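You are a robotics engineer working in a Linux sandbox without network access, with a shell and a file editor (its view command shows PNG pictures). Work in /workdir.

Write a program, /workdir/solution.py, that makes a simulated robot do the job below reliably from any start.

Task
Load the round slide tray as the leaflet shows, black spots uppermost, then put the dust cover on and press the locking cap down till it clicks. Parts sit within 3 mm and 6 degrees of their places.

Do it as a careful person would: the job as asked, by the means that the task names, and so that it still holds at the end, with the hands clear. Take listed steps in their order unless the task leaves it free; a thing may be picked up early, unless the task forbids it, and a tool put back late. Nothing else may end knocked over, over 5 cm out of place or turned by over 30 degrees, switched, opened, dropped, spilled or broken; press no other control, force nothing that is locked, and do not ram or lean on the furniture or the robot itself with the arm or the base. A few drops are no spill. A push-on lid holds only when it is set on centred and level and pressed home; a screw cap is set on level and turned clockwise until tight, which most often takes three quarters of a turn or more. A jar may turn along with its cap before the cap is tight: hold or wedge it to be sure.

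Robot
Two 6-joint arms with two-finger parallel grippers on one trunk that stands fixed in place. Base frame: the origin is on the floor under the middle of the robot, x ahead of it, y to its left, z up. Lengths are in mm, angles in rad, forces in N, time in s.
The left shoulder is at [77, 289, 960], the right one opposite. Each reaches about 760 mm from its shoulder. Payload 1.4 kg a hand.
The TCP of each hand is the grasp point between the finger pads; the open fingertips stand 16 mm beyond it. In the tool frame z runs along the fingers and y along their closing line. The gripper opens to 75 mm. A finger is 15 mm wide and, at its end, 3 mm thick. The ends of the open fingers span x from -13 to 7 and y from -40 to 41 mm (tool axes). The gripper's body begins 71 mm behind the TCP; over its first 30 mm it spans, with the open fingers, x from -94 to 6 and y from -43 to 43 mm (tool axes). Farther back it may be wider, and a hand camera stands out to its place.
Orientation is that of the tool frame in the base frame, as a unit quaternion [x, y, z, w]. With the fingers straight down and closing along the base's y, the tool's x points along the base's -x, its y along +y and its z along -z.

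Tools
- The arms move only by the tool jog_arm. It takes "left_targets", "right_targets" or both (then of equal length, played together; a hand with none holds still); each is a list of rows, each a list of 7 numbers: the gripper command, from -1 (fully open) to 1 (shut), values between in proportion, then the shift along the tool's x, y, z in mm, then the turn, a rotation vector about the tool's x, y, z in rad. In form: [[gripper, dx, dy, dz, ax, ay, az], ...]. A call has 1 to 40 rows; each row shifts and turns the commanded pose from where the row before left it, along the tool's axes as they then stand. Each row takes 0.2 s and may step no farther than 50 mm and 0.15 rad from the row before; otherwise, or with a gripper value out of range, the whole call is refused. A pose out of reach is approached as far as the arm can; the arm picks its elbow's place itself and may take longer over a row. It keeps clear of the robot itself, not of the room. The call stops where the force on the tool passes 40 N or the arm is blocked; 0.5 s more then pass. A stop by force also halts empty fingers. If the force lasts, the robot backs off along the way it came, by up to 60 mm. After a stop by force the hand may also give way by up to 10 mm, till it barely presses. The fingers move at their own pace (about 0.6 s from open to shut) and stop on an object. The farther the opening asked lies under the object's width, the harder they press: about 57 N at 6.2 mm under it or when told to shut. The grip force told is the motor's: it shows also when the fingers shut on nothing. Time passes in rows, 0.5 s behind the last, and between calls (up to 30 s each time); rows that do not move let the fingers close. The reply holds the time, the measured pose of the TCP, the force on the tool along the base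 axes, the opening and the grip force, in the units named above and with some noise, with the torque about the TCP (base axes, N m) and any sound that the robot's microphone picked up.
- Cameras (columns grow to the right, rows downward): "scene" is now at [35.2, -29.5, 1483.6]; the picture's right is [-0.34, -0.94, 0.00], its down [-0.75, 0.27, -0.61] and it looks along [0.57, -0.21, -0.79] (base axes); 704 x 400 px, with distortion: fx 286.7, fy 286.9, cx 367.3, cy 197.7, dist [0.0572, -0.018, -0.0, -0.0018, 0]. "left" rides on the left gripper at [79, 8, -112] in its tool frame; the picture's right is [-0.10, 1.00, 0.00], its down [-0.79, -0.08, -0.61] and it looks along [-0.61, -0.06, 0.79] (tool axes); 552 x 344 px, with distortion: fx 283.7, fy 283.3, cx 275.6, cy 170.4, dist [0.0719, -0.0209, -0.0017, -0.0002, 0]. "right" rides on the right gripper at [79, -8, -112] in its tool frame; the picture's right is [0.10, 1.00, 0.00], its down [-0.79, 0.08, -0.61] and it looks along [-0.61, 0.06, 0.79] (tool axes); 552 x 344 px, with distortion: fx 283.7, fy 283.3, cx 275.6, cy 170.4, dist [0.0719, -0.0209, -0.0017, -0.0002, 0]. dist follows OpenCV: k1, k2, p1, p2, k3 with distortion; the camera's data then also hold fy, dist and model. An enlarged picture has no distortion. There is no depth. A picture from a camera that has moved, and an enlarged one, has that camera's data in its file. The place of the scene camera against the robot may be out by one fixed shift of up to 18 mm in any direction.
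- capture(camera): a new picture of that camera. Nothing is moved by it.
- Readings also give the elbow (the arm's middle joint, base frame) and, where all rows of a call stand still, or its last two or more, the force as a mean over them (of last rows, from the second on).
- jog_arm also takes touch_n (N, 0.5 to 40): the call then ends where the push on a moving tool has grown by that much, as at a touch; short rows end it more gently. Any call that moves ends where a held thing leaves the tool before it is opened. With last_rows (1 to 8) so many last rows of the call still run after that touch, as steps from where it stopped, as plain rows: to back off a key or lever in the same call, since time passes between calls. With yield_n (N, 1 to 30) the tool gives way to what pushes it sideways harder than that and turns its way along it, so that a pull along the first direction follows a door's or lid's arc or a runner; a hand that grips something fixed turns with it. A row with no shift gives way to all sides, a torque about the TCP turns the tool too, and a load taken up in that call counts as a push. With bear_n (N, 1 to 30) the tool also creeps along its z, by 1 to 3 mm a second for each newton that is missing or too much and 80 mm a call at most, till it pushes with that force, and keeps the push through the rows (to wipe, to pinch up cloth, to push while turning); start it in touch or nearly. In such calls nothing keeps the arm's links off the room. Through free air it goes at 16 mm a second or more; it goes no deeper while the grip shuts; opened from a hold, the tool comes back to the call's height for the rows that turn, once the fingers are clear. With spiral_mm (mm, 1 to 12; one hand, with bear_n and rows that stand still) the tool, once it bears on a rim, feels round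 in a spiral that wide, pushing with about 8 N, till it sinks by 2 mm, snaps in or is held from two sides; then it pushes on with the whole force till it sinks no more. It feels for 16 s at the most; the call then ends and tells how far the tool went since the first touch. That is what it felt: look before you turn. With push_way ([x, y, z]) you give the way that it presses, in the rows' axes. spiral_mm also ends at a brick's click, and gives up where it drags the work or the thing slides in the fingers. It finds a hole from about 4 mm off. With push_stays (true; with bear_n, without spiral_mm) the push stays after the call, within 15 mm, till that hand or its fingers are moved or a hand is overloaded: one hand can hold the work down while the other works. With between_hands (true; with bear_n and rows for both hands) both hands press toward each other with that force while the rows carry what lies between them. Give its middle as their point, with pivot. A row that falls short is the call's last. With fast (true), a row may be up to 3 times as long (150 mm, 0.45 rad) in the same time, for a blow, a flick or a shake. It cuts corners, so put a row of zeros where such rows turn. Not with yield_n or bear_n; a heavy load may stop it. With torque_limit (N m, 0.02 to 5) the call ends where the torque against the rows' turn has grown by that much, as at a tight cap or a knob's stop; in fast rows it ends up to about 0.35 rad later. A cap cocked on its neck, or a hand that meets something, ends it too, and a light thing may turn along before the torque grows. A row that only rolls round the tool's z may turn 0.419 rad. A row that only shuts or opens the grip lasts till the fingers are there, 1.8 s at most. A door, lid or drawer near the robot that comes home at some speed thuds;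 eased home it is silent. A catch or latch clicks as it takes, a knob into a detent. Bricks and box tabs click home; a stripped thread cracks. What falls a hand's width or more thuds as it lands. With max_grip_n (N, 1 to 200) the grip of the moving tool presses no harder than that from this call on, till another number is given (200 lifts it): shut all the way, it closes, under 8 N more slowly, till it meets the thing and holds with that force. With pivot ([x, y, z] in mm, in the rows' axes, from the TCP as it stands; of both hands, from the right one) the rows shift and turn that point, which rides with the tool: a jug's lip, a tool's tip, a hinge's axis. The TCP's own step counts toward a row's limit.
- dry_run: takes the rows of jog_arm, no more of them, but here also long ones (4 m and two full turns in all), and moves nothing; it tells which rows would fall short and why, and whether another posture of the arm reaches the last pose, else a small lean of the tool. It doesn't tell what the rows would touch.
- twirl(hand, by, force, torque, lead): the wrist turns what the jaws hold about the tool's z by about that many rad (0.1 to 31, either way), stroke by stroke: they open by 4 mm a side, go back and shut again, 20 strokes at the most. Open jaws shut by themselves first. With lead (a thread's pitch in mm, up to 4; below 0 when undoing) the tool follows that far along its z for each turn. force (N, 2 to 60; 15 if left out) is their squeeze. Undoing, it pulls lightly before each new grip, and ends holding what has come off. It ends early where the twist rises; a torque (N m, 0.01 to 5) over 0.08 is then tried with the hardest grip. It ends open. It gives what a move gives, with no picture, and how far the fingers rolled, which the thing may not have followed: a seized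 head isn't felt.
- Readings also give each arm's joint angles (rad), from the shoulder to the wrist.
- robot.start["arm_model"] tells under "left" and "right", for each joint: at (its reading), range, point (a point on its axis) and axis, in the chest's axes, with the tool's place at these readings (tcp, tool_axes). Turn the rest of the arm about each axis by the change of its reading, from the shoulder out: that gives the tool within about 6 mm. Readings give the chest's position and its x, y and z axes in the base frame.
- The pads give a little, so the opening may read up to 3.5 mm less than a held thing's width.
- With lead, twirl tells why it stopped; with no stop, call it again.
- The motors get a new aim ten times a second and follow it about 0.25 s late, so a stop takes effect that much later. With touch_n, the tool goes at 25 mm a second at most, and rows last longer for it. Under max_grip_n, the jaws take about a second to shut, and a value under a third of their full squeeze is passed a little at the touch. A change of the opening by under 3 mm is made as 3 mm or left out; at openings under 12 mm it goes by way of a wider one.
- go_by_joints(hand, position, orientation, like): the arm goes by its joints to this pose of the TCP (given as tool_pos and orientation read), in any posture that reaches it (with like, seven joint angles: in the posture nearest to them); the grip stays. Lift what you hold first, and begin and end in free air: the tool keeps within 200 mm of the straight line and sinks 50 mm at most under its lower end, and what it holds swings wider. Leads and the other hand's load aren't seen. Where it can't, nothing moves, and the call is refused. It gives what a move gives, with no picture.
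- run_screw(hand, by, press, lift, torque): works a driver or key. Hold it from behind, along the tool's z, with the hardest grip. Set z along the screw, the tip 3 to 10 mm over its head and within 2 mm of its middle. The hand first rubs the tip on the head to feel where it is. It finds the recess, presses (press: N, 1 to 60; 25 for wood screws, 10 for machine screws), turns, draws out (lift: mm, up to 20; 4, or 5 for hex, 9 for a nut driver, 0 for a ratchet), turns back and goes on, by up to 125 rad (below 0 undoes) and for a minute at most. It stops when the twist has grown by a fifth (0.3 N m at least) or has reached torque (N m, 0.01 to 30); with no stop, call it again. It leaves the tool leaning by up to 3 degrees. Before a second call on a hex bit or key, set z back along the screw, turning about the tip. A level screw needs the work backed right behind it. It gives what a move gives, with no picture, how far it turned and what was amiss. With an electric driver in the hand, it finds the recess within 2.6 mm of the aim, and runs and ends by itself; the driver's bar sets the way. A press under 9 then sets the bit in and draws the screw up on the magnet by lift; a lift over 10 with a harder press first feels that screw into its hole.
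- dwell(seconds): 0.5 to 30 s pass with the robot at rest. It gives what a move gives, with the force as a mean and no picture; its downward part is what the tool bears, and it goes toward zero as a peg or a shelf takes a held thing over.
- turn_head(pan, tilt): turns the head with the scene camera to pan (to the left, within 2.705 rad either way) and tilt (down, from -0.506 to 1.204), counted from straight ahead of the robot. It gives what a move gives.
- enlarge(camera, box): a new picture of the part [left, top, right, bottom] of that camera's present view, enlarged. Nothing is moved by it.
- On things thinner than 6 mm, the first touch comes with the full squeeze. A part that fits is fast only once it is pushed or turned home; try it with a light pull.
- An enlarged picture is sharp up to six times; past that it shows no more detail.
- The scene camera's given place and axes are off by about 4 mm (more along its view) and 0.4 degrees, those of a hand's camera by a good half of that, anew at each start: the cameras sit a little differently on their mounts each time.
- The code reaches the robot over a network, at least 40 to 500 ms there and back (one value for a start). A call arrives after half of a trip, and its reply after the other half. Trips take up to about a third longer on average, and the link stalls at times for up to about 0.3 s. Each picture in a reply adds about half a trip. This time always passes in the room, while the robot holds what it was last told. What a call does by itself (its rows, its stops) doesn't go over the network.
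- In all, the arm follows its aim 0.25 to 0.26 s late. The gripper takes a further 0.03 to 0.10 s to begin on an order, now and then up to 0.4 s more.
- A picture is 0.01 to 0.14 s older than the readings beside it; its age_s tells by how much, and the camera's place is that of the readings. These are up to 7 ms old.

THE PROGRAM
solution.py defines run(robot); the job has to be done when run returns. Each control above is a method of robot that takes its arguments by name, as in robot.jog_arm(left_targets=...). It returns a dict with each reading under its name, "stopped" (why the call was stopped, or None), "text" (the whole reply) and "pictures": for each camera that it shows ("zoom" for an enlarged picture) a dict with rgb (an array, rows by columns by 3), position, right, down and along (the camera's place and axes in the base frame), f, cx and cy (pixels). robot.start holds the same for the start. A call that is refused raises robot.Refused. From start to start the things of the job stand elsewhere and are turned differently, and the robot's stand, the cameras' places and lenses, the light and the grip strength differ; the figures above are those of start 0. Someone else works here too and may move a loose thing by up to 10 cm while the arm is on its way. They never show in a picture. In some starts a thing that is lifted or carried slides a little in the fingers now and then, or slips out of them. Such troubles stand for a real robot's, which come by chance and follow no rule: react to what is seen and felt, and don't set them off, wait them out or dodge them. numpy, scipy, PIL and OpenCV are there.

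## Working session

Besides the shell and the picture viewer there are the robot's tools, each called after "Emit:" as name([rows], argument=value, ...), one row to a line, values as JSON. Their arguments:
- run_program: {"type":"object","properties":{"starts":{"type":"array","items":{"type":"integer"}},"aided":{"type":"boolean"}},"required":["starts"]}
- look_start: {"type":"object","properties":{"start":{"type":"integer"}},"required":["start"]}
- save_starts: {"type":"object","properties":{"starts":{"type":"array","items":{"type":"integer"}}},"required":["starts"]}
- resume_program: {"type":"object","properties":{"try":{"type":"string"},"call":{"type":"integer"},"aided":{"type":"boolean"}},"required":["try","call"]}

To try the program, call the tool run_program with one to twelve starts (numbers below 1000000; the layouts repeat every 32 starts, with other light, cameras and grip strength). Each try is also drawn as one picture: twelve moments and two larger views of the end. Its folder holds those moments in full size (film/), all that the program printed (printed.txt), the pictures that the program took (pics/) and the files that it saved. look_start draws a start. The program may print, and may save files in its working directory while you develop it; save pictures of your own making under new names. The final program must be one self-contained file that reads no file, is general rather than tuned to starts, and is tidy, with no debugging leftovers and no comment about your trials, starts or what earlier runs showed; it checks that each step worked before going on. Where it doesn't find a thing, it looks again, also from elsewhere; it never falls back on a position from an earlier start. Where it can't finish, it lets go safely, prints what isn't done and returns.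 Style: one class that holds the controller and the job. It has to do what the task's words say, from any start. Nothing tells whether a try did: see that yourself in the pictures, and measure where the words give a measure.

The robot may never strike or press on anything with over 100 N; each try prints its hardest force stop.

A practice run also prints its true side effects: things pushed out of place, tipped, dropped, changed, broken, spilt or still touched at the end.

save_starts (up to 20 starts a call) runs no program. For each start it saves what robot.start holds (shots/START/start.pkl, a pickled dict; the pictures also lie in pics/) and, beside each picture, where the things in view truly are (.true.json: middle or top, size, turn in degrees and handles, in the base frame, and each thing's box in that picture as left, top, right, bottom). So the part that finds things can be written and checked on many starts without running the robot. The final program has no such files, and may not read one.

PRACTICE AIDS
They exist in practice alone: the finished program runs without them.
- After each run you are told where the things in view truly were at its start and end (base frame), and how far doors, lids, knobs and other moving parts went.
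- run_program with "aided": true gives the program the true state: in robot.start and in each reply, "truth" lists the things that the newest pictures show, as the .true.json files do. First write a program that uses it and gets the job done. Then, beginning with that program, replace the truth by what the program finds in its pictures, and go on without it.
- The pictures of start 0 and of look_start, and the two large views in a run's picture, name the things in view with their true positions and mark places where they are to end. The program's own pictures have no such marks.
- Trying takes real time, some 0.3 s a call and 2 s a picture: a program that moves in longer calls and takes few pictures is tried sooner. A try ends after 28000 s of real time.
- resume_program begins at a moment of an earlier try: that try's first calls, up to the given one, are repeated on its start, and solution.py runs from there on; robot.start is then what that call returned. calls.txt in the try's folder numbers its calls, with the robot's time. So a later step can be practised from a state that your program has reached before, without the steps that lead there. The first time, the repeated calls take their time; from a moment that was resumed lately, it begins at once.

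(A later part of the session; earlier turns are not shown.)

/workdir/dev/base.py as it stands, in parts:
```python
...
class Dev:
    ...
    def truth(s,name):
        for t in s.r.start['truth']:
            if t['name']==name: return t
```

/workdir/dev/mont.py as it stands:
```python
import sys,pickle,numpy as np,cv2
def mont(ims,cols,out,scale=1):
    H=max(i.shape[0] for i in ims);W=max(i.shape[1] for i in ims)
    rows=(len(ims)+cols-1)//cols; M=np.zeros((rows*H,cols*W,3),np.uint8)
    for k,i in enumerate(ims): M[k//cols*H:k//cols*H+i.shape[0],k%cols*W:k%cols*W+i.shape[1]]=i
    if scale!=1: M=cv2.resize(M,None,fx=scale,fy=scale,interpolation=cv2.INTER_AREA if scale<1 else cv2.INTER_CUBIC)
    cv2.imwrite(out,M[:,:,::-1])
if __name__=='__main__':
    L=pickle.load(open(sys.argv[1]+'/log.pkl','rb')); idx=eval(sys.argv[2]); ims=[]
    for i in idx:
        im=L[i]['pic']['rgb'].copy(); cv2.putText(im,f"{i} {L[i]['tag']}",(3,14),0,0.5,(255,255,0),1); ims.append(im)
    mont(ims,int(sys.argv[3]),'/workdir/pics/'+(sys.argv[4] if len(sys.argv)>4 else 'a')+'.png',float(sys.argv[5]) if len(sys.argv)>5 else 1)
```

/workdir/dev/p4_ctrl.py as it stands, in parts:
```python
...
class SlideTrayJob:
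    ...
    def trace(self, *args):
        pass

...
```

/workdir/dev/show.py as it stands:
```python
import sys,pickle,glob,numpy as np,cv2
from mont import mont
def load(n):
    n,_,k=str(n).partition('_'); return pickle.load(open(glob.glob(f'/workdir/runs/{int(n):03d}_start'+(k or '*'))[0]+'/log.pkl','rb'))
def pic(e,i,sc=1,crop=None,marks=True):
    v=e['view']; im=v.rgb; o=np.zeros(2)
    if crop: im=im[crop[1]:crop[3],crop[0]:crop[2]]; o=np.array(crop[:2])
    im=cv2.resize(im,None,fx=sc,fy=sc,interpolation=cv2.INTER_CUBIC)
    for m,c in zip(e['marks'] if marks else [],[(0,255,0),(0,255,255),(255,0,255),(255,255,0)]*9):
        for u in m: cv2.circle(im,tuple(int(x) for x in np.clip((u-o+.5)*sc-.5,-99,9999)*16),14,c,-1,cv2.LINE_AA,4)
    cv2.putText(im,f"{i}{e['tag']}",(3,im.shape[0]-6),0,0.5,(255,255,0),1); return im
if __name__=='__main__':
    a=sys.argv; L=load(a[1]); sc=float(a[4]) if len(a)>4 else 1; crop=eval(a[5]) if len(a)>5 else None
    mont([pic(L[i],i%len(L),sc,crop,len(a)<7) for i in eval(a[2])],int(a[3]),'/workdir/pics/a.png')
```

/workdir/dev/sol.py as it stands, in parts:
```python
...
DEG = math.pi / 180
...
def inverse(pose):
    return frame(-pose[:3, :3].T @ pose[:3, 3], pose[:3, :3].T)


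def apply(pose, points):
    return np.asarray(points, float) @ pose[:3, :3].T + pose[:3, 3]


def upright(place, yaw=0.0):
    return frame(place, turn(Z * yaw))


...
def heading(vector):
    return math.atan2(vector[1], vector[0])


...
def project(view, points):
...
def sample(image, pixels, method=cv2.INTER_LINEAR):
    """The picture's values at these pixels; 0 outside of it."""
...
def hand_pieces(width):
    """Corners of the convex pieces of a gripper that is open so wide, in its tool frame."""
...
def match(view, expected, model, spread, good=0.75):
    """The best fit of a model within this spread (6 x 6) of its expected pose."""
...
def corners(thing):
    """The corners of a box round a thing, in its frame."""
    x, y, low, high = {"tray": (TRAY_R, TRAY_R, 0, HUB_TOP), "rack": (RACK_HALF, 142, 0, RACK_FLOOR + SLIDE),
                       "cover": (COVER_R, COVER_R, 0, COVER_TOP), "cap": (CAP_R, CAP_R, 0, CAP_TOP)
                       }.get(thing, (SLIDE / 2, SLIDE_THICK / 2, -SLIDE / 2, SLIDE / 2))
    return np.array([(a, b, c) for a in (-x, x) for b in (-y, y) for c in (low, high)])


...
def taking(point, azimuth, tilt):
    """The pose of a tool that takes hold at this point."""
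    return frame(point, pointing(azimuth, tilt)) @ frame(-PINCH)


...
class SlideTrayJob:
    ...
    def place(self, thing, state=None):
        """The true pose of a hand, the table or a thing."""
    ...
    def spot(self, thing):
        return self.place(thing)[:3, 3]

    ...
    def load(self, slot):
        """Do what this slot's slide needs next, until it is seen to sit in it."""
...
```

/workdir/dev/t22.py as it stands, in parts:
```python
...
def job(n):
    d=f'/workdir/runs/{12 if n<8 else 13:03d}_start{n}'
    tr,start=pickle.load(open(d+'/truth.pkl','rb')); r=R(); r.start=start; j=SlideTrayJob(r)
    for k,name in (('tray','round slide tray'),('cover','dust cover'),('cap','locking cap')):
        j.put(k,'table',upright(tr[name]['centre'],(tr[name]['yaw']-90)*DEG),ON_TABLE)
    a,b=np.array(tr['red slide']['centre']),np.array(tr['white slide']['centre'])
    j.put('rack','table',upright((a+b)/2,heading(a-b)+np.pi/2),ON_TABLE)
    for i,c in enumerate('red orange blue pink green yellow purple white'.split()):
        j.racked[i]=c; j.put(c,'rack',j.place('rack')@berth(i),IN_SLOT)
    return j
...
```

```bash
cd /workdir; head -2 runs/030_start15/trace.txt | cut -c1-1200; tail -n +3 runs/030_start15/trace.txt | sed 's/right hand//; s/the arm would meet/MEET/g' | cut -c1-170 | head -110
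```

```text
[ 187.5 -434.9  739.3] [ 0.  -0.6  2.1  1.1  1.2 -0.6]
{'stopped': None, 'text': 'right hand would fall short: row 1, 2, 3 (row 1: joint 6 at its end (1 is at the shoulder); short by 132.0 mm and 1.641 rad; no clear posture reaches the last pose from here)', 'right hand would fall short': 'row 1, 2, 3 (row 1: joint 6 at its end (1 is at the shoulder); short by 132.0 mm and 1.641 rad; no clear posture reaches the last pose from here)', 'pictures': {}}
-40 -120 [-1.7, 0.49, 2.7, 0.23, 0.91, 1.09] False  would fall short: row 1, 2, 3 (row 1: joint 6 at its end (1 is at the shoulder); short by 132.0 mm and 1.641 rad; no c
-40 -100 [-1.57, 0.59, 2.47, 0.52, 0.99, 0.83] False  would fall short: row 1, 2, 3 (row 1: joint 6 at its end (1 is at the shoulder); short by 151.0 mm and 2.007 rad; no
-40 -80 [-1.44, 0.68, 2.26, 0.74, 1.09, 0.62] False  would fall short: row 3 (row 3: MEET the robot's body; short by 41.0 mm and 0.0 rad; no clear posture reaches the las
-40 -60 [-1.29, 0.76, 2.09, 0.91, 1.2, 0.44] False every row is in reach
-40 -40 [-1.14, 0.82, 1.96, 1.03, 1.32, 0.27] False  would fall short: row 1 (row 1: joint 4 at its end (1 is at the shoulder); short by 32.0 mm and 0.332 rad; another po
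-40 -20 [-0.98, 0.86, 1.88, 1.1, 1.44, 0.12] False  would fall short: row 1 (row 1: joint 4 at its end (1 is at the shoulder); short by 48.0 mm and 0.454 rad; another pos
-40 0 [-0.82, 0.87, 1.85, 1.12, 1.56, -0.03] False  would fall short: row 1, 2 (row 1: joint 4 at its end (1 is at the shoulder); short by 49.0 mm and 0.436 rad; another 
-40 20 [-0.67, 0.86, 1.89, 1.09, 1.69, -0.18] False  would fall short: row 1 (row 1: joint 4 at its end (1 is at the shoulder); short by 41.0 mm and 0.349 rad; another po
-40 40 [-0.51, 0.82, 1.97, 1.01, 1.81, -0.33] False  would fall short: row 1 (row 1: joint 4 at its end (1 is at the shoulder); short by 19.0 mm and 0.157 rad; another po
-40 60 [-0.36, 0.75, 2.11, 0.89, 1.92, -0.5] False every row is in reach
-40 80 [-0.22, 0.67, 2.29, 0.72, 2.03, -0.69] False every row is in reach
-40 100 [-0.08, 0.57, 2.5, 0.49, 2.13, -0.9] False every row is in reach
-40 120 [0.04, 0.48, 2.74, 0.19, 2.21, -1.17] False  would fall short: row 2, 3 (row 2: MEET the robot's body; short by 17.0 mm and 0.0 rad; no clear posture reaches the 
-30 -120 [-1.58, 0.3, 2.77, 0.2, 1.05, 1.27] False  would fall short: row 1, 2, 3 (row 1: joint 6 at its end (1 is at the shoulder); short by 130.0 mm and 1.658 rad; no c
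-30 -100 [-1.49, 0.42, 2.57, 0.43, 1.1, 0.98] True  would fall short: row 1, 2, 3 (row 1: joint 6 at its end (1 is at the shoulder); short by 147.0 mm and 2.025 rad; no c
-30 -80 [-1.37, 0.52, 2.38, 0.61, 1.18, 0.74] True  would fall short: row 2, 3 (row 2: MEET the robot's body; short by 48.0 mm and 0.0 rad; no clear posture reaches the l
-30 -60 [-1.25, 0.6, 2.23, 0.76, 1.27, 0.53] True  would fall short: row 3 (row 3: MEET the robot's body; short by 11.0 mm and 0.0 rad; no clear posture reaches the last 
-30 -40 [-1.11, 0.66, 2.11, 0.86, 1.36, 0.33] True every row is in reach
-30 -20 [-0.97, 0.69, 2.04, 0.92, 1.46, 0.15] True every row is in reach
-30 0 [-0.83, 0.7, 2.02, 0.94, 1.56, -0.03] True  would fall short: row 1 (row 1: joint 4 at its end (1 is at the shoulder); short by 6.0 mm and 0.052 rad; another postur
-30 20 [-0.68, 0.69, 2.05, 0.92, 1.66, -0.21] True every row is in reach
-30 40 [-0.54, 0.65, 2.13, 0.85, 1.76, -0.4] True every row is in reach
-30 60 [-0.41, 0.59, 2.25, 0.74, 1.86, -0.59] True every row is in reach
-30 80 [-0.28, 0.5, 2.4, 0.59, 1.94, -0.81] True every row is in reach
-30 100 [-0.17, 0.4, 2.59, 0.4, 2.02, -1.06] True  would fall short: row 3 (row 3: MEET the robot's body; short by 5.0 mm and 0.0 rad; no clear posture reaches the last p
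-30 120 [-0.09, 0.29, 2.8, 0.16, 2.07, -1.36] False  would fall short: row 2, 3 (row 2: MEET the robot's body; short by 19.0 mm and 0.0 rad; no clear posture reaches the 
-20 -120 [-1.43, 0.14, 2.81, 0.22, 1.21, 1.46] False  would fall short: row 1, 2, 3 (row 1: joint 6 at its end (1 is at the shoulder); short by 129.0 mm and 1.676 rad; no
-20 -100 [-1.38, 0.26, 2.64, 0.37, 1.24, 1.14] True  would fall short: row 1, 2, 3 (row 1: joint 6 at its end (1 is at the shoulder); short by 142.0 mm and 2.042 rad; no 
-20 -80 [-1.29, 0.36, 2.49, 0.51, 1.28, 0.86] True  would fall short: row 2, 3 (row 2: MEET the robot's body; short by 49.0 mm and 0.0 rad; no clear posture reaches the l
-20 -60 [-1.19, 0.44, 2.36, 0.62, 1.34, 0.62] True  would fall short: row 3 (row 3: MEET the robot's body; short by 44.0 mm and 0.0 rad; no clear posture reaches the last
-20 -40 [-1.07, 0.49, 2.27, 0.7, 1.41, 0.39] True every row is in reach
-20 -20 [-0.95, 0.53, 2.21, 0.75, 1.49, 0.18] False every row is in reach
-20 0 [-0.83, 0.54, 2.19, 0.76, 1.56, -0.03] False every row is in reach
-20 20 [-0.7, 0.52, 2.21, 0.74, 1.64, -0.25] False every row is in reach
-20 40 [-0.58, 0.49, 2.28, 0.69, 1.71, -0.46] False every row is in reach
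-20 60 [-0.47, 0.43, 2.38, 0.61, 1.78, -0.69] True every row is in reach
-20 80 [-0.36, 0.35, 2.51, 0.49, 1.84, -0.94] True every row is in reach
-20 100 [-0.28, 0.25, 2.66, 0.35, 1.88, -1.22] True  would fall short: row 3 (row 3: MEET the robot's body; short by 33.0 mm and 0.0 rad; no clear posture reaches the las
-20 120 [-0.24, 0.12, 2.83, 0.2, 1.9, -1.54] False  would fall short: row 2, 3 (row 2: MEET the robot's body; short by 25.0 mm and 0.0 rad; no clear posture reaches the l
-10 -120 [-1.25, 0.03, 2.8, 0.28, 1.38, 1.64] False  would fall short: row 1, 2, 3 (row 1: joint 6 at its end (1 is at the shoulder); short by 126.0 mm and 1.71 rad; no c
-10 -100 [-1.24, 0.14, 2.69, 0.35, 1.39, 1.3] False  would fall short: row 1, 2, 3 (row 1: joint 6 at its end (1 is at the shoulder); short by 137.0 mm and 2.025 rad; no 
-10 -80 [-1.19, 0.22, 2.58, 0.43, 1.41, 0.99] True  would fall short: row 2, 3 (row 2: MEET the robot's body; short by 49.0 mm and 0.0 rad; no clear posture reaches the l
-10 -60 [-1.11, 0.28, 2.49, 0.49, 1.44, 0.72] True  would fall short: row 2, 3 (row 2: MEET the robot's body; short by 48.0 mm and 0.0 rad; no clear posture reaches the l
-10 -40 [-1.03, 0.33, 2.42, 0.54, 1.48, 0.46] True every row is in reach
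-10 -20 [-0.93, 0.36, 2.37, 0.57, 1.52, 0.21] False every row is in reach
-10 0 [-0.83, 0.37, 2.36, 0.58, 1.56, -0.04] False every row is in reach
-10 20 [-0.73, 0.36, 2.38, 0.57, 1.6, -0.28] False every row is in reach
-10 40 [-0.63, 0.33, 2.42, 0.54, 1.64, -0.53] False every row is in reach
-10 60 [-0.55, 0.28, 2.5, 0.49, 1.68, -0.79] True every row is in reach
-10 80 [-0.47, 0.21, 2.59, 0.42, 1.71, -1.07] True  would fall short: row 3 (row 3: MEET the robot's body; short by 8.0 mm and 0.0 rad; no clear posture reaches the last 
-10 100 [-0.43, 0.12, 2.7, 0.34, 1.73, -1.38] True  would fall short: row 2, 3 (row 2: MEET the robot's body; short by 7.0 mm and 0.0 rad; no clear posture reaches the la
-10 120 [-0.42, 0.02, 2.82, 0.27, 1.73, -1.73] False  would fall short: row 2, 3 (row 2: MEET the robot's body; short by 41.0 mm and 0.0 rad; no clear posture reaches the
0 -120 [-1.07, -0.0, 2.76, 0.37, 1.56, 1.82] False  would fall short: row 1, 2, 3 (row 1: joint 6 at its end (1 is at the shoulder); short by 123.0 mm and 1.71 rad; no cl
0 -100 [-1.08, 0.05, 2.71, 0.37, 1.56, 1.46] False  would fall short: row 1, 2, 3 (row 1: joint 6 at its end (1 is at the shoulder); short by 131.0 mm and 2.059 rad; no c
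0 -80 [-1.06, 0.11, 2.65, 0.38, 1.56, 1.13] False  would fall short: row 2, 3 (row 2: MEET the robot's body; short by 46.0 mm and 0.0 rad; no clear posture reaches the la
0 -60 [-1.02, 0.15, 2.6, 0.39, 1.56, 0.82] True  would fall short: row 2, 3 (row 2: MEET the robot's body; short by 48.0 mm and 0.0 rad; no clear posture reaches the last
0 -40 [-0.96, 0.18, 2.56, 0.4, 1.56, 0.53] False  would fall short: row 2, 3 (row 2: MEET the robot's body; short by 48.0 mm and 0.0 rad; no clear posture reaches the las
0 -20 [-0.9, 0.2, 2.54, 0.4, 1.56, 0.24] False every row is in reach
0 0 [-0.83, 0.2, 2.53, 0.4, 1.56, -0.04] False every row is in reach
0 20 [-0.76, 0.2, 2.54, 0.4, 1.56, -0.32] False every row is in reach
0 40 [-0.7, 0.18, 2.56, 0.39, 1.56, -0.61] False every row is in reach
0 60 [-0.65, 0.14, 2.6, 0.38, 1.56, -0.9] True every row is in reach
0 80 [-0.61, 0.1, 2.66, 0.38, 1.56, -1.21] True  would fall short: row 2, 3 (row 2: MEET the robot's body; short by 15.0 mm and 0.0 rad; no clear posture reaches the last
0 100 [-0.59, 0.05, 2.71, 0.37, 1.56, -1.55] False  would fall short: row 2, 3 (row 2: MEET the robot's body; short by 39.0 mm and 0.0 rad; no clear posture reaches the l
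0 120 [-0.6, -0.01, 2.77, 0.37, 1.56, -1.91] False  would fall short: row 2, 3 (row 2: MEET the robot's body; short by 45.0 mm and 0.0 rad; no clear posture reaches the l
10 -120 [-0.9, 0.04, 2.7, 0.47, 1.71, 2.0] False  would fall short: row 1, 2, 3 (row 1: joint 4, 6 at its end (1 is at the shoulder); short by 121.0 mm and 1.728 rad; no 
10 -100 [-0.9, 0.03, 2.7, 0.41, 1.73, 1.64] False  would fall short: row 1, 2, 3 (row 1: joint 4, 6 at its end (1 is at the shoulder); short by 126.0 mm and 2.042 rad; no
10 -80 [-0.9, 0.03, 2.7, 0.35, 1.72, 1.29] False  would fall short: row 2, 3 (row 2: MEET the robot's body; short by 34.0 mm and 0.0 rad; no clear posture reaches the las
10 -60 [-0.89, 0.04, 2.7, 0.3, 1.7, 0.94] False  would fall short: row 2, 3 (row 2: MEET the robot's body; short by 45.0 mm and 0.0 rad; no clear posture reaches the last
10 -40 [-0.88, 0.04, 2.7, 0.25, 1.66, 0.61] False  would fall short: row 2, 3 (row 2: MEET the robot's body; short by 49.0 mm and 0.0 rad; no clear posture reaches the la
10 -20 [-0.86, 0.04, 2.7, 0.23, 1.61, 0.28] False  would fall short: row 2, 3 (row 2: MEET the robot's body; short by 60.0 mm and 0.0 rad; no clear posture reaches the la
10 0 [-0.83, 0.04, 2.7, 0.22, 1.55, -0.04] False  would fall short: row 2, 3 (row 2: MEET the robot's body; short by 80.0 mm and 0.0 rad; no clear posture reaches the las
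10 20 [-0.81, 0.04, 2.7, 0.23, 1.5, -0.36] False  would fall short: row 3 (row 3: MEET the robot's body; short by 20.0 mm and 0.0 rad; no clear posture reaches the last p
10 40 [-0.79, 0.04, 2.7, 0.26, 1.45, -0.69] False  would fall short: row 3 (row 3: MEET the robot's body; short by 20.0 mm and 0.0 rad; no clear posture reaches the last 
10 60 [-0.78, 0.04, 2.7, 0.3, 1.41, -1.03] False  would fall short: row 2, 3 (row 2: MEET the robot's body; short by 34.0 mm and 0.0 rad; no clear posture reaches the las
10 80 [-0.77, 0.03, 2.7, 0.36, 1.39, -1.37] False  would fall short: row 2, 3 (row 2: MEET the robot's body; short by 50.0 mm and 0.0 rad; no clear posture reaches the la
10 100 [-0.77, 0.03, 2.7, 0.42, 1.38, -1.72] False  would fall short: row 2, 3 (row 2: MEET the robot's body; short by 49.0 mm and 0.0 rad; no clear posture reaches the l
20 -100 [-0.73, 0.08, 2.66, 0.49, 1.89, 1.82] False  would fall short: row 1, 2, 3 (row 1: joint 4, 6 at its end (1 is at the shoulder); short by 121.0 mm and 2.059 rad; 
20 -80 [-0.73, 0.02, 2.72, 0.36, 1.9, 1.46] False  would fall short: row 2, 3 (row 2: MEET the robot's body; short by 19.0 mm and 0.0 rad; no clear posture reaches the la
20 -60 [-0.74, -0.04, 2.78, 0.23, 1.87, 1.08] False  would fall short: row 2, 3 (row 2: MEET the robot's body; short by 33.0 mm and 0.0 rad; no clear posture reaches the 
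20 -40 [-0.76, -0.08, 2.83, 0.12, 1.79, 0.7] False  would fall short: row 2, 3 (row 2: MEET the robot's body; short by 51.0 mm and 0.0 rad; no clear posture reaches the l
20 -20 [-0.8, -0.11, 2.86, 0.05, 1.68, 0.32] False  would fall short: row 2, 3 (row 2: MEET the robot's body; short by 101.0 mm and 0.0 rad; no clear posture reaches the 
20 0 [-0.84, -0.12, 2.87, 0.03, 1.55, -0.04] False  would fall short: row 1, 2, 3 (row 1: MEET the robot's body; short by 35.0 mm and 0.279 rad; no clear posture reaches 
20 20 [-0.88, -0.11, 2.85, 0.06, 1.42, -0.41] False  would fall short: row 2, 3 (row 2: MEET the robot's body; short by 16.0 mm and 0.0 rad; no clear posture reaches the 
20 40 [-0.91, -0.08, 2.82, 0.14, 1.31, -0.79] False  would fall short: row 2, 3 (row 2: MEET the robot's body; short by 44.0 mm and 0.0 rad; no clear posture reaches the 
20 60 [-0.93, -0.03, 2.77, 0.25, 1.24, -1.17] False  would fall short: row 2, 3 (row 2: MEET the robot's body; short by 53.0 mm and 0.0 rad; no clear posture reaches the 
20 80 [-0.94, 0.03, 2.71, 0.38, 1.21, -1.54] False  would fall short: row 2, 3 (row 2: MEET the robot's body; short by 54.0 mm and 0.0 rad; no clear posture reaches the l
20 100 [-0.94, 0.09, 2.65, 0.51, 1.22, -1.91] False  would fall short: row 2, 3 (row 2: MEET the robot's body; short by 49.0 mm and 0.0 rad; no clear posture reaches the 
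30 -100 [-0.58, 0.18, 2.59, 0.6, 2.03, 2.02] False  would fall short: row 1, 2, 3 (row 1: joint 4 at its end (1 is at the shoulder); short by 123.0 mm and 2.147 rad; no c
30 -80 [-0.56, 0.07, 2.7, 0.41, 2.08, 1.65] False  would fall short: row 3 (row 3: MEET the robot's body; short by 52.0 mm and 0.0 rad; no clear posture reaches the last 
30 -60 [-0.57, -0.05, 2.83, 0.19, 2.06, 1.24] False  would fall short: row 2, 3 (row 2: MEET the robot's body; short by 22.0 mm and 0.0 rad; no clear posture reaches the 
30 -40 [-0.62, -0.16, 2.94, -0.0, 1.95, 0.8] False  would fall short: row 2, 3 (row 2: MEET the robot's body; short by 55.0 mm and 0.0 rad; no clear posture reaches the l
30 -20 [-0.72, -0.23, 3.01, -0.14, 1.77, 0.37] False  would fall short: row 1, 2, 3 (row 1: MEET the robot's body; short by 97.0 mm and 1.012 rad; no clear posture reache
30 20 [-0.97, -0.23, 3.01, -0.12, 1.31, -0.47] False  would fall short: row 2, 3 (row 2: MEET the robot's body; short by 44.0 mm and 0.0 rad; no clear posture reaches the
30 40 [-1.06, -0.14, 2.92, 0.02, 1.14, -0.9] False  would fall short: row 2, 3 (row 2: MEET the robot's body; short by 56.0 mm and 0.0 rad; no clear posture reaches the l
30 60 [-1.11, -0.03, 2.81, 0.22, 1.05, -1.33] False  would fall short: row 2, 3 (row 2: MEET the robot's body; short by 57.0 mm and 0.0 rad; no clear posture reaches the 
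30 80 [-1.11, 0.09, 2.69, 0.43, 1.04, -1.74] False  would fall short: row 2, 3 (row 2: MEET the robot's body; short by 55.0 mm and 0.0 rad; no clear posture reaches the l
left off [0.  0.  0.2 0.2 1.6 0.8] gain% [ 0.  -0.3 -0.1  0.   0.7 -0.2] foot [ 0.9 -3.3  0.1] mount [ 1.3 -0.3  2.1] [-0.   0.2  0.2]
right off [0.2 0.  0.1 1.1 0.9 1.1] gain% [ 0.4 -0.1  0.2  0.   0.3 -0.2] foot [ 5.7 -0.   0.5] mount [ 0.1 -2.4 -3.2] [ 0.  -0.2 -0.1]
scene [0.8 7.  2.9] table [-0.7]
cpu 0.4769919880000001 clock 440.1 calls 287 pics 3
```

```bash
cd /workdir/dev; cat > t28.py <<'E'
import pickle,numpy as np,cv2
from sol import *
from t22 import job
np.set_printoptions(precision=0,suppress=True,linewidth=200)
ims=[]
for n in range(16):
    j=job(n); d=f'/workdir/runs/{12 if n<8 else 13:03d}_start{n}'
    tr,start=pickle.load(open(d+'/truth.pkl','rb'))
    im=np.full((330,330,3),255,np.uint8)
    P=lambda p:(int(165-p[1]/5),int(280-p[0]/5))
    cv2.rectangle(im,P([152,405]),P([-152,-405]),(90,90,90),-1)
    for y in (300,-300): cv2.circle(im,P([60,y]),130,(200,200,200),1); cv2.circle(im,P([60,y]),4,(0,0,0),-1)
    for t,c in (('tray',(0,0,0)),('cover',(150,150,255)),('cap',(255,0,0))): cv2.circle(im,P(j.spot(t)),int(corners(t)[-1,0]/5),c,-1)
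    cv2.fillConvexPoly(im,cv2.convexHull(np.array([P(p) for p in apply(j.place('rack'),corners('rack'))])),(200,140,60))
    for k,t in tr.items():
        if 'leaflet' in k or k in('ribbed board',):
            s=np.array(t['size'])/2; pts=apply(upright(t['centre'],t['yaw']*DEG),[(a*s[0],b*s[1],0) for a in(1,-1) for b in (1,-1)])
            cv2.polylines(im,[cv2.convexHull(np.array([P(p) for p in pts]))],True,(0,150,0) if 'leaflet' in k else (150,0,150),1)
    cv2.putText(im,str(n),(5,20),0,0.7,(0,0,0),2); cv2.rectangle(im,(0,0),(329,329),(0,0,0)); ims.append(im)
cv2.imwrite('/workdir/pics/a.png',np.vstack([np.hstack(ims[i:i+4]) for i in range(0,16,4)])[:,:,::-1])
E
python3 t28.py
```

```text
(no output)
```

View /workdir/pics/a.png

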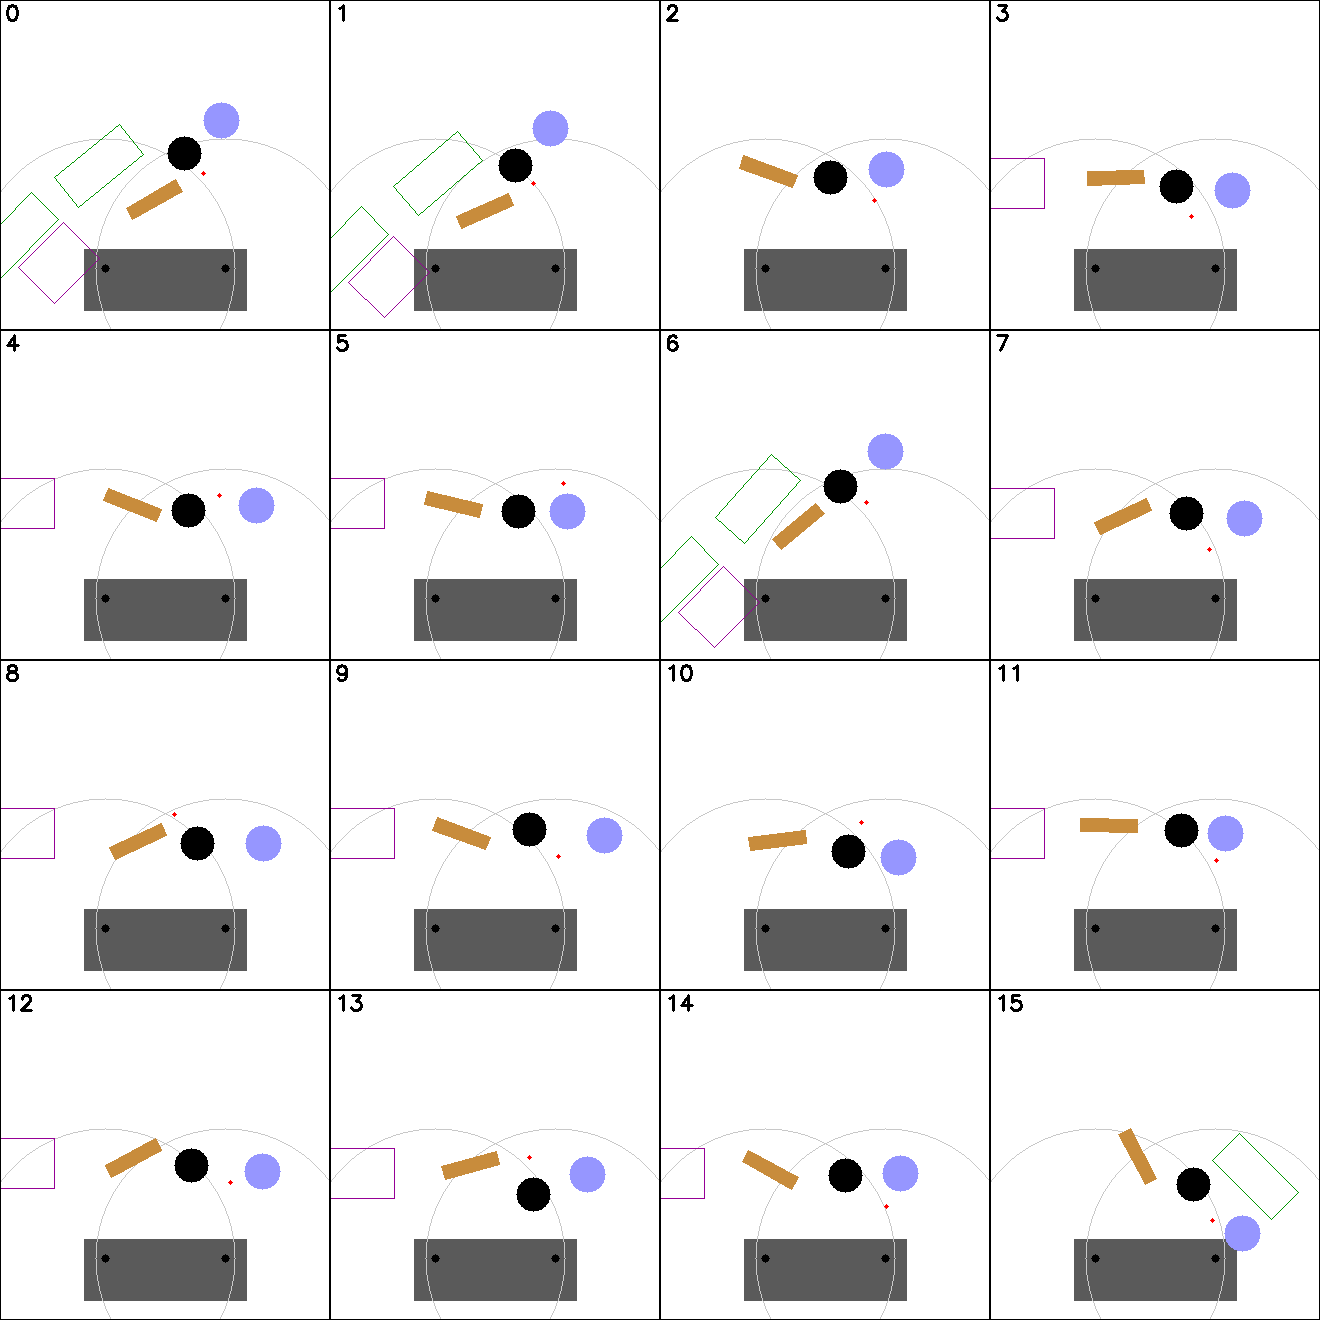

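```bash
cd /workdir/dev; python3 - <<'E'
from show import *
from sol import *
L=load('29_15')
ims=[]
for i in (84,85,86,95,96,98):
    e=L[i]; v=e['view']; v.pose=e['pose0']
    pts=[(152,y,z) for y in np.arange(-405,405,15) for z in (900,880)]+[(x,s*405,z) for x in np.arange(-152,153,15) for s in(1,-1) for z in (900,880)]
    pts=np.array(pts,float); pts=pts[apply(inverse(v.pose),pts)[:,2]>20]
    e['marks']=[project(v,pts)] if len(pts) else []
    ims.append(pic(e,i,1.2))
mont(ims,2,'/workdir/pics/a.png')
E
```

```text
(no output)
```

View /workdir/pics/a.png

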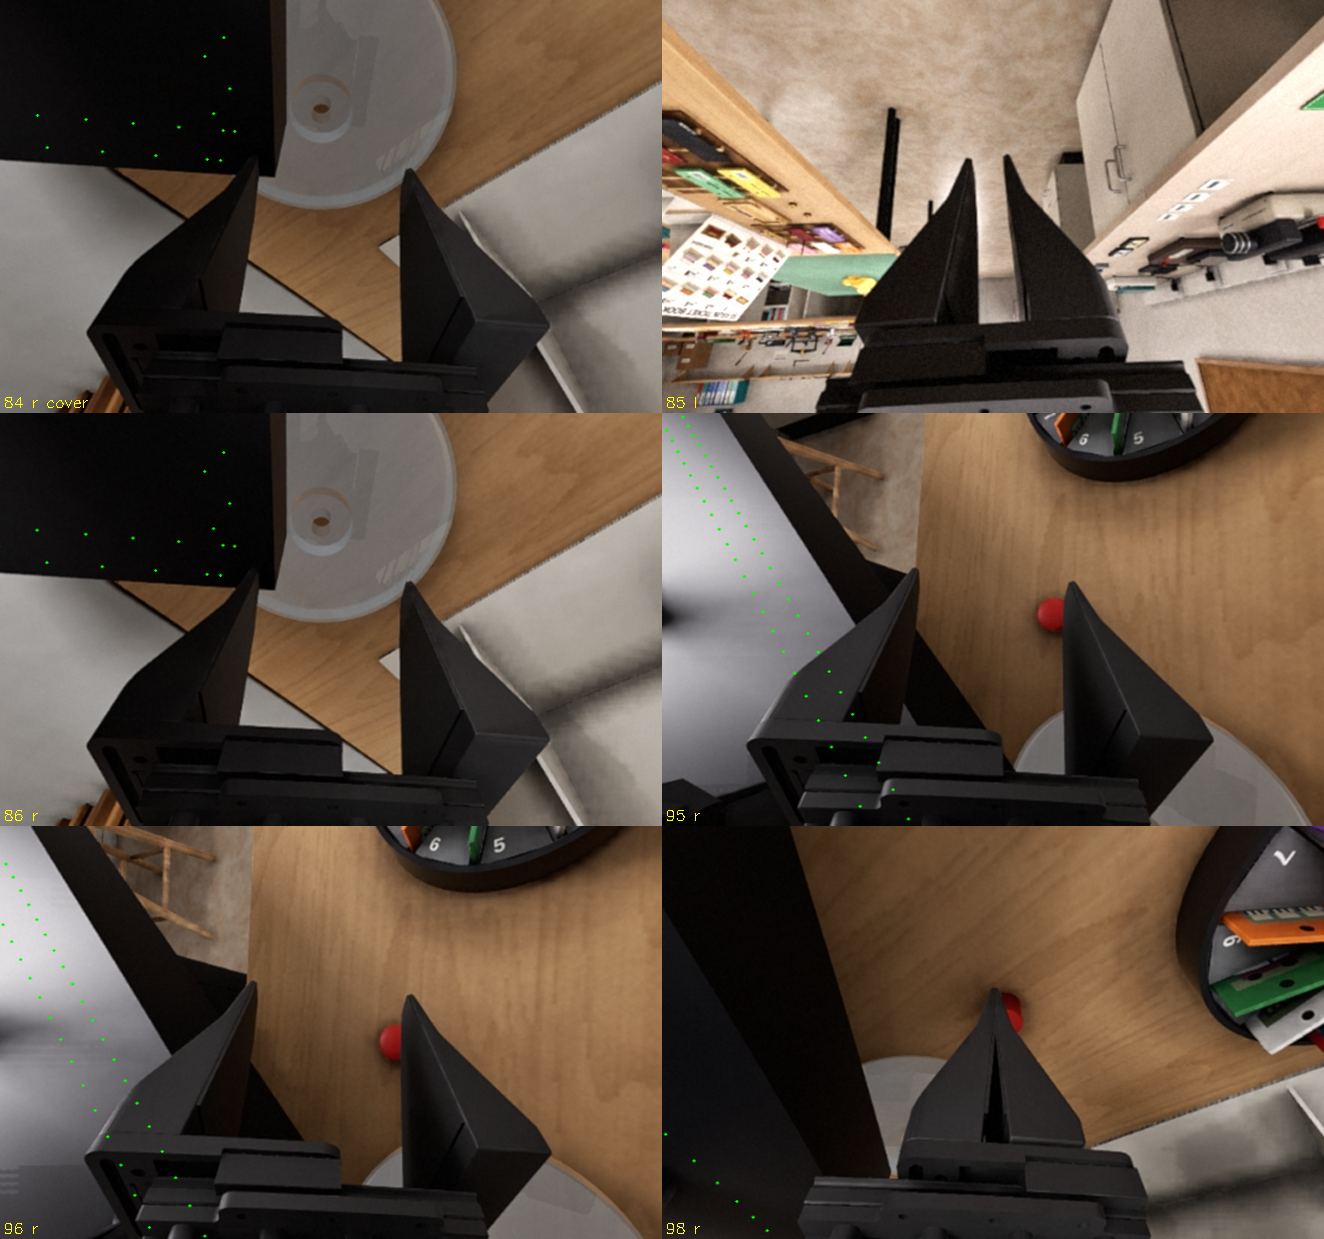

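```bash
cd /workdir/dev; cat > t29.py <<'E'
from show import *
from sol import *
L=load('29_15'); idx=[84,88,95,96,98,87,94]
V=[]
for i in idx:
    e=L[i]; v=e['view']; v.pose=e['pose0']; g=np.log(cv2.GaussianBlur(v.rgb.astype(np.float32),(0,0),0.8).sum(2)+20)
    V.append((v,np.hypot(*np.gradient(g)),e['tag']))
print([t for _,_,t in V])
def score(pts):
    s=0
    for v,g,_ in V:
        p=pts[apply(inverse(v.pose),pts)[:,2]>20]
        if len(p): s+=np.minimum(sample(g,project(v,p)),0.08).sum()
    return s
ys=np.arange(-400,0,4.); xs=np.arange(60,150,2.)
S=np.array([[score(np.c_[0*ys+x,ys,0*ys+z]) for x in np.arange(140,185)] for z in np.arange(820,930)],np.float32)
top=(S>=cv2.dilate(S,np.ones((9,9))))
print([(140+b,820+a,round(float(S[a,b]),1)) for a,b in sorted(np.argwhere(top).tolist(),key=lambda t:-S[t[0],t[1]])[:6]])
for z in (890,900,910,920):
    s=[score(np.c_[xs,0*xs-y,0*xs+z]) for y in range(390,430)]; print(z,390+np.argmax(s),max(s))
E
python3 t29.py
```

```text
[' r cover', ' r cover', ' r', ' r', ' r', ' s', ' s cover']
[(166, 858, 28.6), (170, 833, 21.3), (178, 820, 20.5), (173, 820, 20.5), (179, 872, 17.9), (160, 886, 17.0)]
890 417 7.544266
900 411 5.72178
910 407 4.8403764
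920 401 4.475754
```

```bash
cd /workdir/dev; cat >> t29.py <<'E'
A=V[:]; ims=[]
for one in A:
    V=[one]
    S=np.array([[score(np.c_[0*ys+x,ys,0*ys+z]) for x in np.arange(130,200)] for z in np.arange(930,800,-1)],np.float32)
    ims.append(S/S.max())
im=np.hstack([np.dstack([a]*3) for a in ims]+[np.dstack([ims[0],ims[2],ims[4]]),np.dstack([ims[3],ims[5],ims[6]])])
im=cv2.resize((im*255).astype(np.uint8),None,fx=2.4,fy=4)
for z in range(810,930,10): cv2.putText(im,str(z),(0,(930-z)*4+3),0,0.35,(0,255,255),1)
for k in range(9):
  for x in (140,160,180): cv2.putText(im,'|'+str(x),(int((k*70+x-130)*2.4),515),0,0.35,(0,255,255),1)
cv2.imwrite('/workdir/pics/a.png',im)
E
python3 t29.py >/dev/null
```

```text
(no output)
```

View /workdir/pics/a.png

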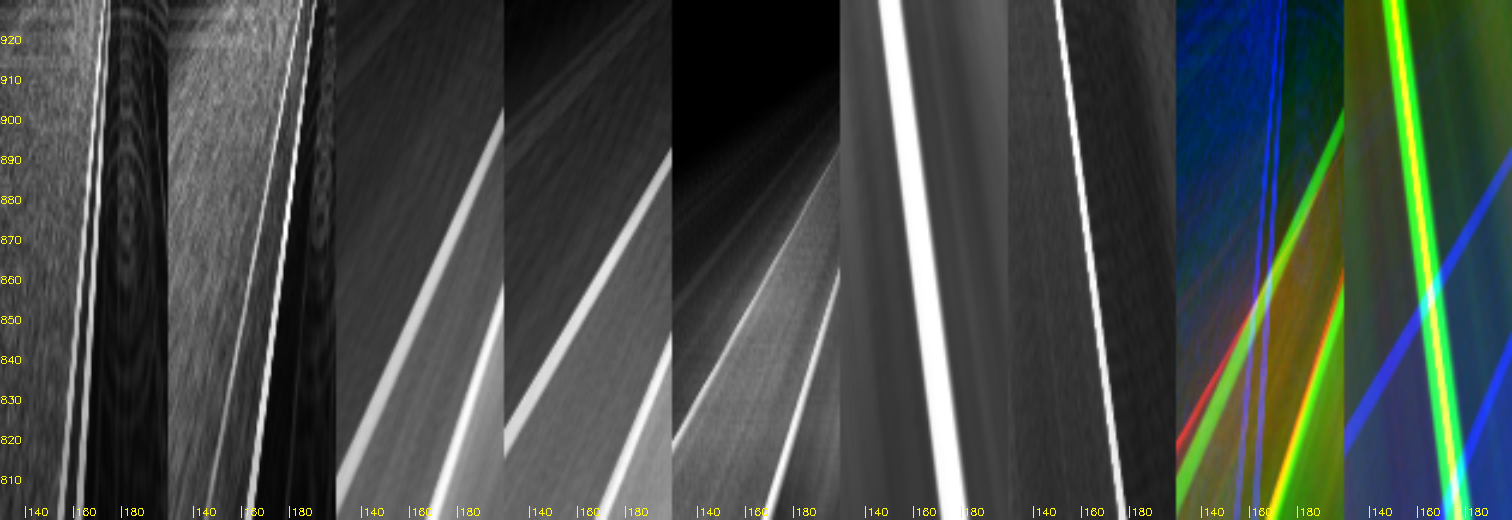

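```bash
cd /workdir/dev; cat > t30.py <<'E'
exec(open('t29.py').read().split("ys=np")[0])
xs=np.arange(60,158,2.)
A=V[:]
for one in A:
    V=[one]; s=[score(np.c_[xs,0*xs-y,0*xs+853]) for y in range(400,470)]; print(400+np.argmax(s),round(max(s),1))
import re
rows=[]
for l in open('/workdir/runs/030_start15/trace.txt'):
    m=re.match(r'(-?\d+) (-?\d+) \[',l)
    if m and ('robot' in l or 'every row' in l): rows.append((int(m[1]),int(m[2]),'every' in l))
spot=np.array([187.5,-434.9,739.3]); foot=np.array([60,-300,0]); b=heading(spot-foot)
for t,s,ok in rows:
    p=taking(spot+Z*28.5,b+s*DEG,t*DEG)
    if t>10: continue
    out=[]
    for pts in (apply(p,np.vstack(hand_pieces(37.5)[:6])),apply(p,hand_pieces(37.5)[6])):
        out.append(round(np.linalg.norm(np.maximum(np.abs(pts-[0,0,823])-[162,425,30],0),axis=1).min()))
    balls=apply(p,HAND_BALLS[:,:3]); d=np.linalg.norm(np.maximum(np.abs(balls-[0,0,823])-[162,425,30],0),axis=1)-HAND_BALLS[:,3]
    print(t,s,ok,out,d.round().astype(int),(np.linalg.norm((balls-foot)[:,:2],axis=1)-HAND_BALLS[:,3]).round()[-2:])
E
python3 t30.py
```

```text
[' r cover', ' r cover', ' r', ' r', ' r', ' s', ' s cover']
441 3.8
439 3.6
400 0.0
400 0.0
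400 1.2
451 1.6
435 1.4
-40 -80 False [11, 10] [ 18  17  30  70  96 134  45  46] [182. 170.]
-40 -60 True [14, 33] [ 21  26  45  90 121 162  54  49] [198. 176.]
-40 60 True [25, 52] [ 26  41  62 108 138 179  68  54] [198. 176.]
-40 80 True [19, 30] [ 25  34  49  90 117 154  61  53] [182. 170.]
-40 100 True [13, 7] [ 22  23  26  59  79 112  49  50] [163. 163.]
-40 120 False [0, 0] [20  8 -3 18 33 63 34 47] [143. 157.]
-30 -80 False [4, 1] [ 17  14  23  59  88 129  38  48] [173. 165.]
-30 -60 False [13, 22] [ 20  22  36  76 108 150  43  47] [183. 162.]
-30 -40 True [17, 41] [ 22  29  45  85 116 158  48  46] [192. 160.]
-30 -20 True [23, 56] [ 24  35  51  91 122 164  52  45] [197. 159.]
-30 20 True [34, 74] [ 25  40  57  98 129 170  55  44] [197. 159.]
-30 40 True [31, 59] [ 25  39  57  97 128 170  55  44] [192. 160.]
-30 60 True [24, 41] [ 24  37  53  93 124 165  53  45] [183. 162.]
-30 80 True [17, 20] [ 23  31  41  78 106 146  49  45] [173. 165.]
-30 100 False [8, 0] [ 21  20  21  51  77 115  43  46] [161. 167.]
-30 120 False [0, 0] [19  6 -6 18 43 82 36 47] [149. 169.]
-20 -80 False [0, 0] [ 17   9  13  49  82 126  35  53] [166. 163.]
-20 -60 False [11, 10] [ 19  18  25  62  96 139  37  47] [170. 152.]
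-20 -40 True [16, 29] [ 21  24  33  70 102 145  38  42] [173. 142.]
-20 -20 True [22, 45] [ 22  30  39  76 108 151  40  39] [175. 136.]
-20 0 True [27, 57] [ 23  33  44  80 112 154  41  38] [176. 133.]
-20 20 True [33, 63] [ 23  35  45  82 113 156  41  37] [175. 136.]
-20 40 True [29, 47] [ 23  34  45  82 113 155  41  38] [173. 142.]
-20 60 True [22, 29] [ 23  32  42  78 109 152  41  40] [170. 152.]
-20 80 True [15, 10] [ 21  26  31  66  97 139  39  44] [166. 163.]
-20 100 False [3, 0] [ 20  17  14  46  77 119  38  48] [162. 174.]
-20 120 False [0, 0] [18  5 -9 22 55 99 36 52] [158. 184.]
-10 -80 False [0, 0] [ 16   5   2  41  78 124  38  57] [162. 164.]
-10 -60 False [2, 0] [ 18  12  12  50  85 130  36  45] [158. 145.]
-10 -40 True [15, 16] [ 19  19  20  56  90 135  34  34] [155. 127.]
-10 -20 True [20, 33] [ 20  23  26  62  95 138  32  30] [153. 114.]
-10 0 True [26, 48] [ 21  27  30  65  98 141  31  30] [152. 109.]
-10 20 True [31, 51] [ 21  28  31  67  99 142  30  30] [153. 114.]
-10 40 True [27, 34] [ 21  27  31  66  99 142  30  30] [155. 127.]
-10 60 True [20, 16] [ 21  25  28  64  96 140  31  35] [158. 145.]
-10 80 False [8, 0] [ 20  21  20  56  89 133  33  44] [162. 164.]
-10 100 False [0, 0] [ 19  13   5  42  77 123  35  54] [166. 183.]
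-10 120 False [0, 0] [ 17   3 -13  27  65 112  37  62] [170. 199.]
0 -80 False [0, 0] [ 16   0 -10  35  74 122  43  62] [161. 169.]
0 -60 False [0, 0] [ 17   7  -1  40  78 124  36  41] [149. 141.]
0 -40 False [6, 3] [ 18  12   6  45  81 127  29  23] [138. 115.]
0 -20 True [13, 21] [ 19  16  11  48  83 129  25  18] [131.  95.]
0 0 True [20, 38] [ 19  19  15  51  85 130  24  18] [129.  87.]
0 20 True [27, 40] [ 20  20  16  52  86 130  24  18] [131.  95.]
0 40 True [22, 22] [ 19  20  16  52  86 130  24  18] [138. 115.]
0 60 True [10, 4] [ 19  18  13  50  84 129  27  27] [149. 141.]
0 80 False [0, 0] [ 18  14   7  46  81 127  32  45] [161. 169.]
0 100 False [0, 0] [ 18   8  -3  39  77 124  38  62] [173. 194.]
0 120 False [3, 3] [ 17   1 -16  31  72 120  43  74] [183. 215.]
10 -80 False [2, 0] [ 16  -4 -19  32  73 122  49  68] [162. 175.]
10 -60 False [0, 0] [ 17   1 -13  34  74 122  34  38] [143. 141.]
10 -40 False [0, 0] [ 17   5  -7  36  75 122  22  10] [124. 107.]
10 -20 False [1, 10] [ 17   9  -3  37  75 122  16   2] [111.  78.]
10 0 False [9, 29] [ 18  11  -1  38  75 122  16   2] [106.  66.]
10 20 False [17, 29] [ 18  12   1  39  76 122  16   2] [111.  78.]
10 40 False [9, 9] [ 18  12   0  39  76 122  16   2] [124. 107.]
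10 60 False [0, 0] [ 17  10  -2  38  75 122  22  20] [143. 141.]
10 80 False [0, 0] [ 17   7  -5  37  75 122  34  48] [162. 175.]
10 100 False [0, 0] [ 17   3 -11  35  74 122  45  72] [182. 205.]
```

```bash
cd /workdir/dev; sed -n '/^\[330\]/,/^\[35[5-9]\]/p' ../runs/029_start6/trace.txt | grep -v settle | cut -c1-150 | head -30; python3 show.py 29_6 "[97,98,99,100,101,102]" 3 1
```

```text
[330] t=525.9 dragged [-96.4 -24.6  -0. ]
[330] t=525.9 plan cover right 45.0
#95 right cover n=51 share=0.78 [-3.4 -0.2 -0.8] [-0.3  0.  -5.5]
#96 right cover n=60 share=0.91 [-1.1 -0.2 -0.8] [-0.3  0.1 -4.7]
[339] t=540.3 gripped cover 38.4
[342] t=545.6 out of sight tray
#97 right cover n=23 share=0.35 [ 0.6 -0.1 -2.1] [-0.2  0.1 -0. ]
#98 left tray n=117 share=0.80 [ 0.   0.3 -0.6] [-0.1  0.  -0. ]
#98 left cover n=66 share=0.80 [ 0.8  1.7 -0.8] [-0.4  0.   0. ]
[347] t=554.1 out of sight tray
#99 right cover n=29 share=0.45 [ 0.2 -0.6 -1.4] [ 0.1  0.1 -0. ]
[350] t=558.6 entered [ 0.  -0.7  0.6]
#100 right tray n=78 share=0.76 [ 0.4 -1.3 -2. ] [-0.1  0.1 -0.4]
[352] t=559.8 down [-0.1 -0.2  0.8]
#101 right tray n=60 share=0.85 [-0.5 -0.1 -0.4] [ 0.   0.1 -0.3]
#101 right cover n=24 share=0.40 [ 0.2 -3.8 -9.4] [-5.2 -2.  -0. ]
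[355] t=563.1 MISHAP the cover is not where it was
```

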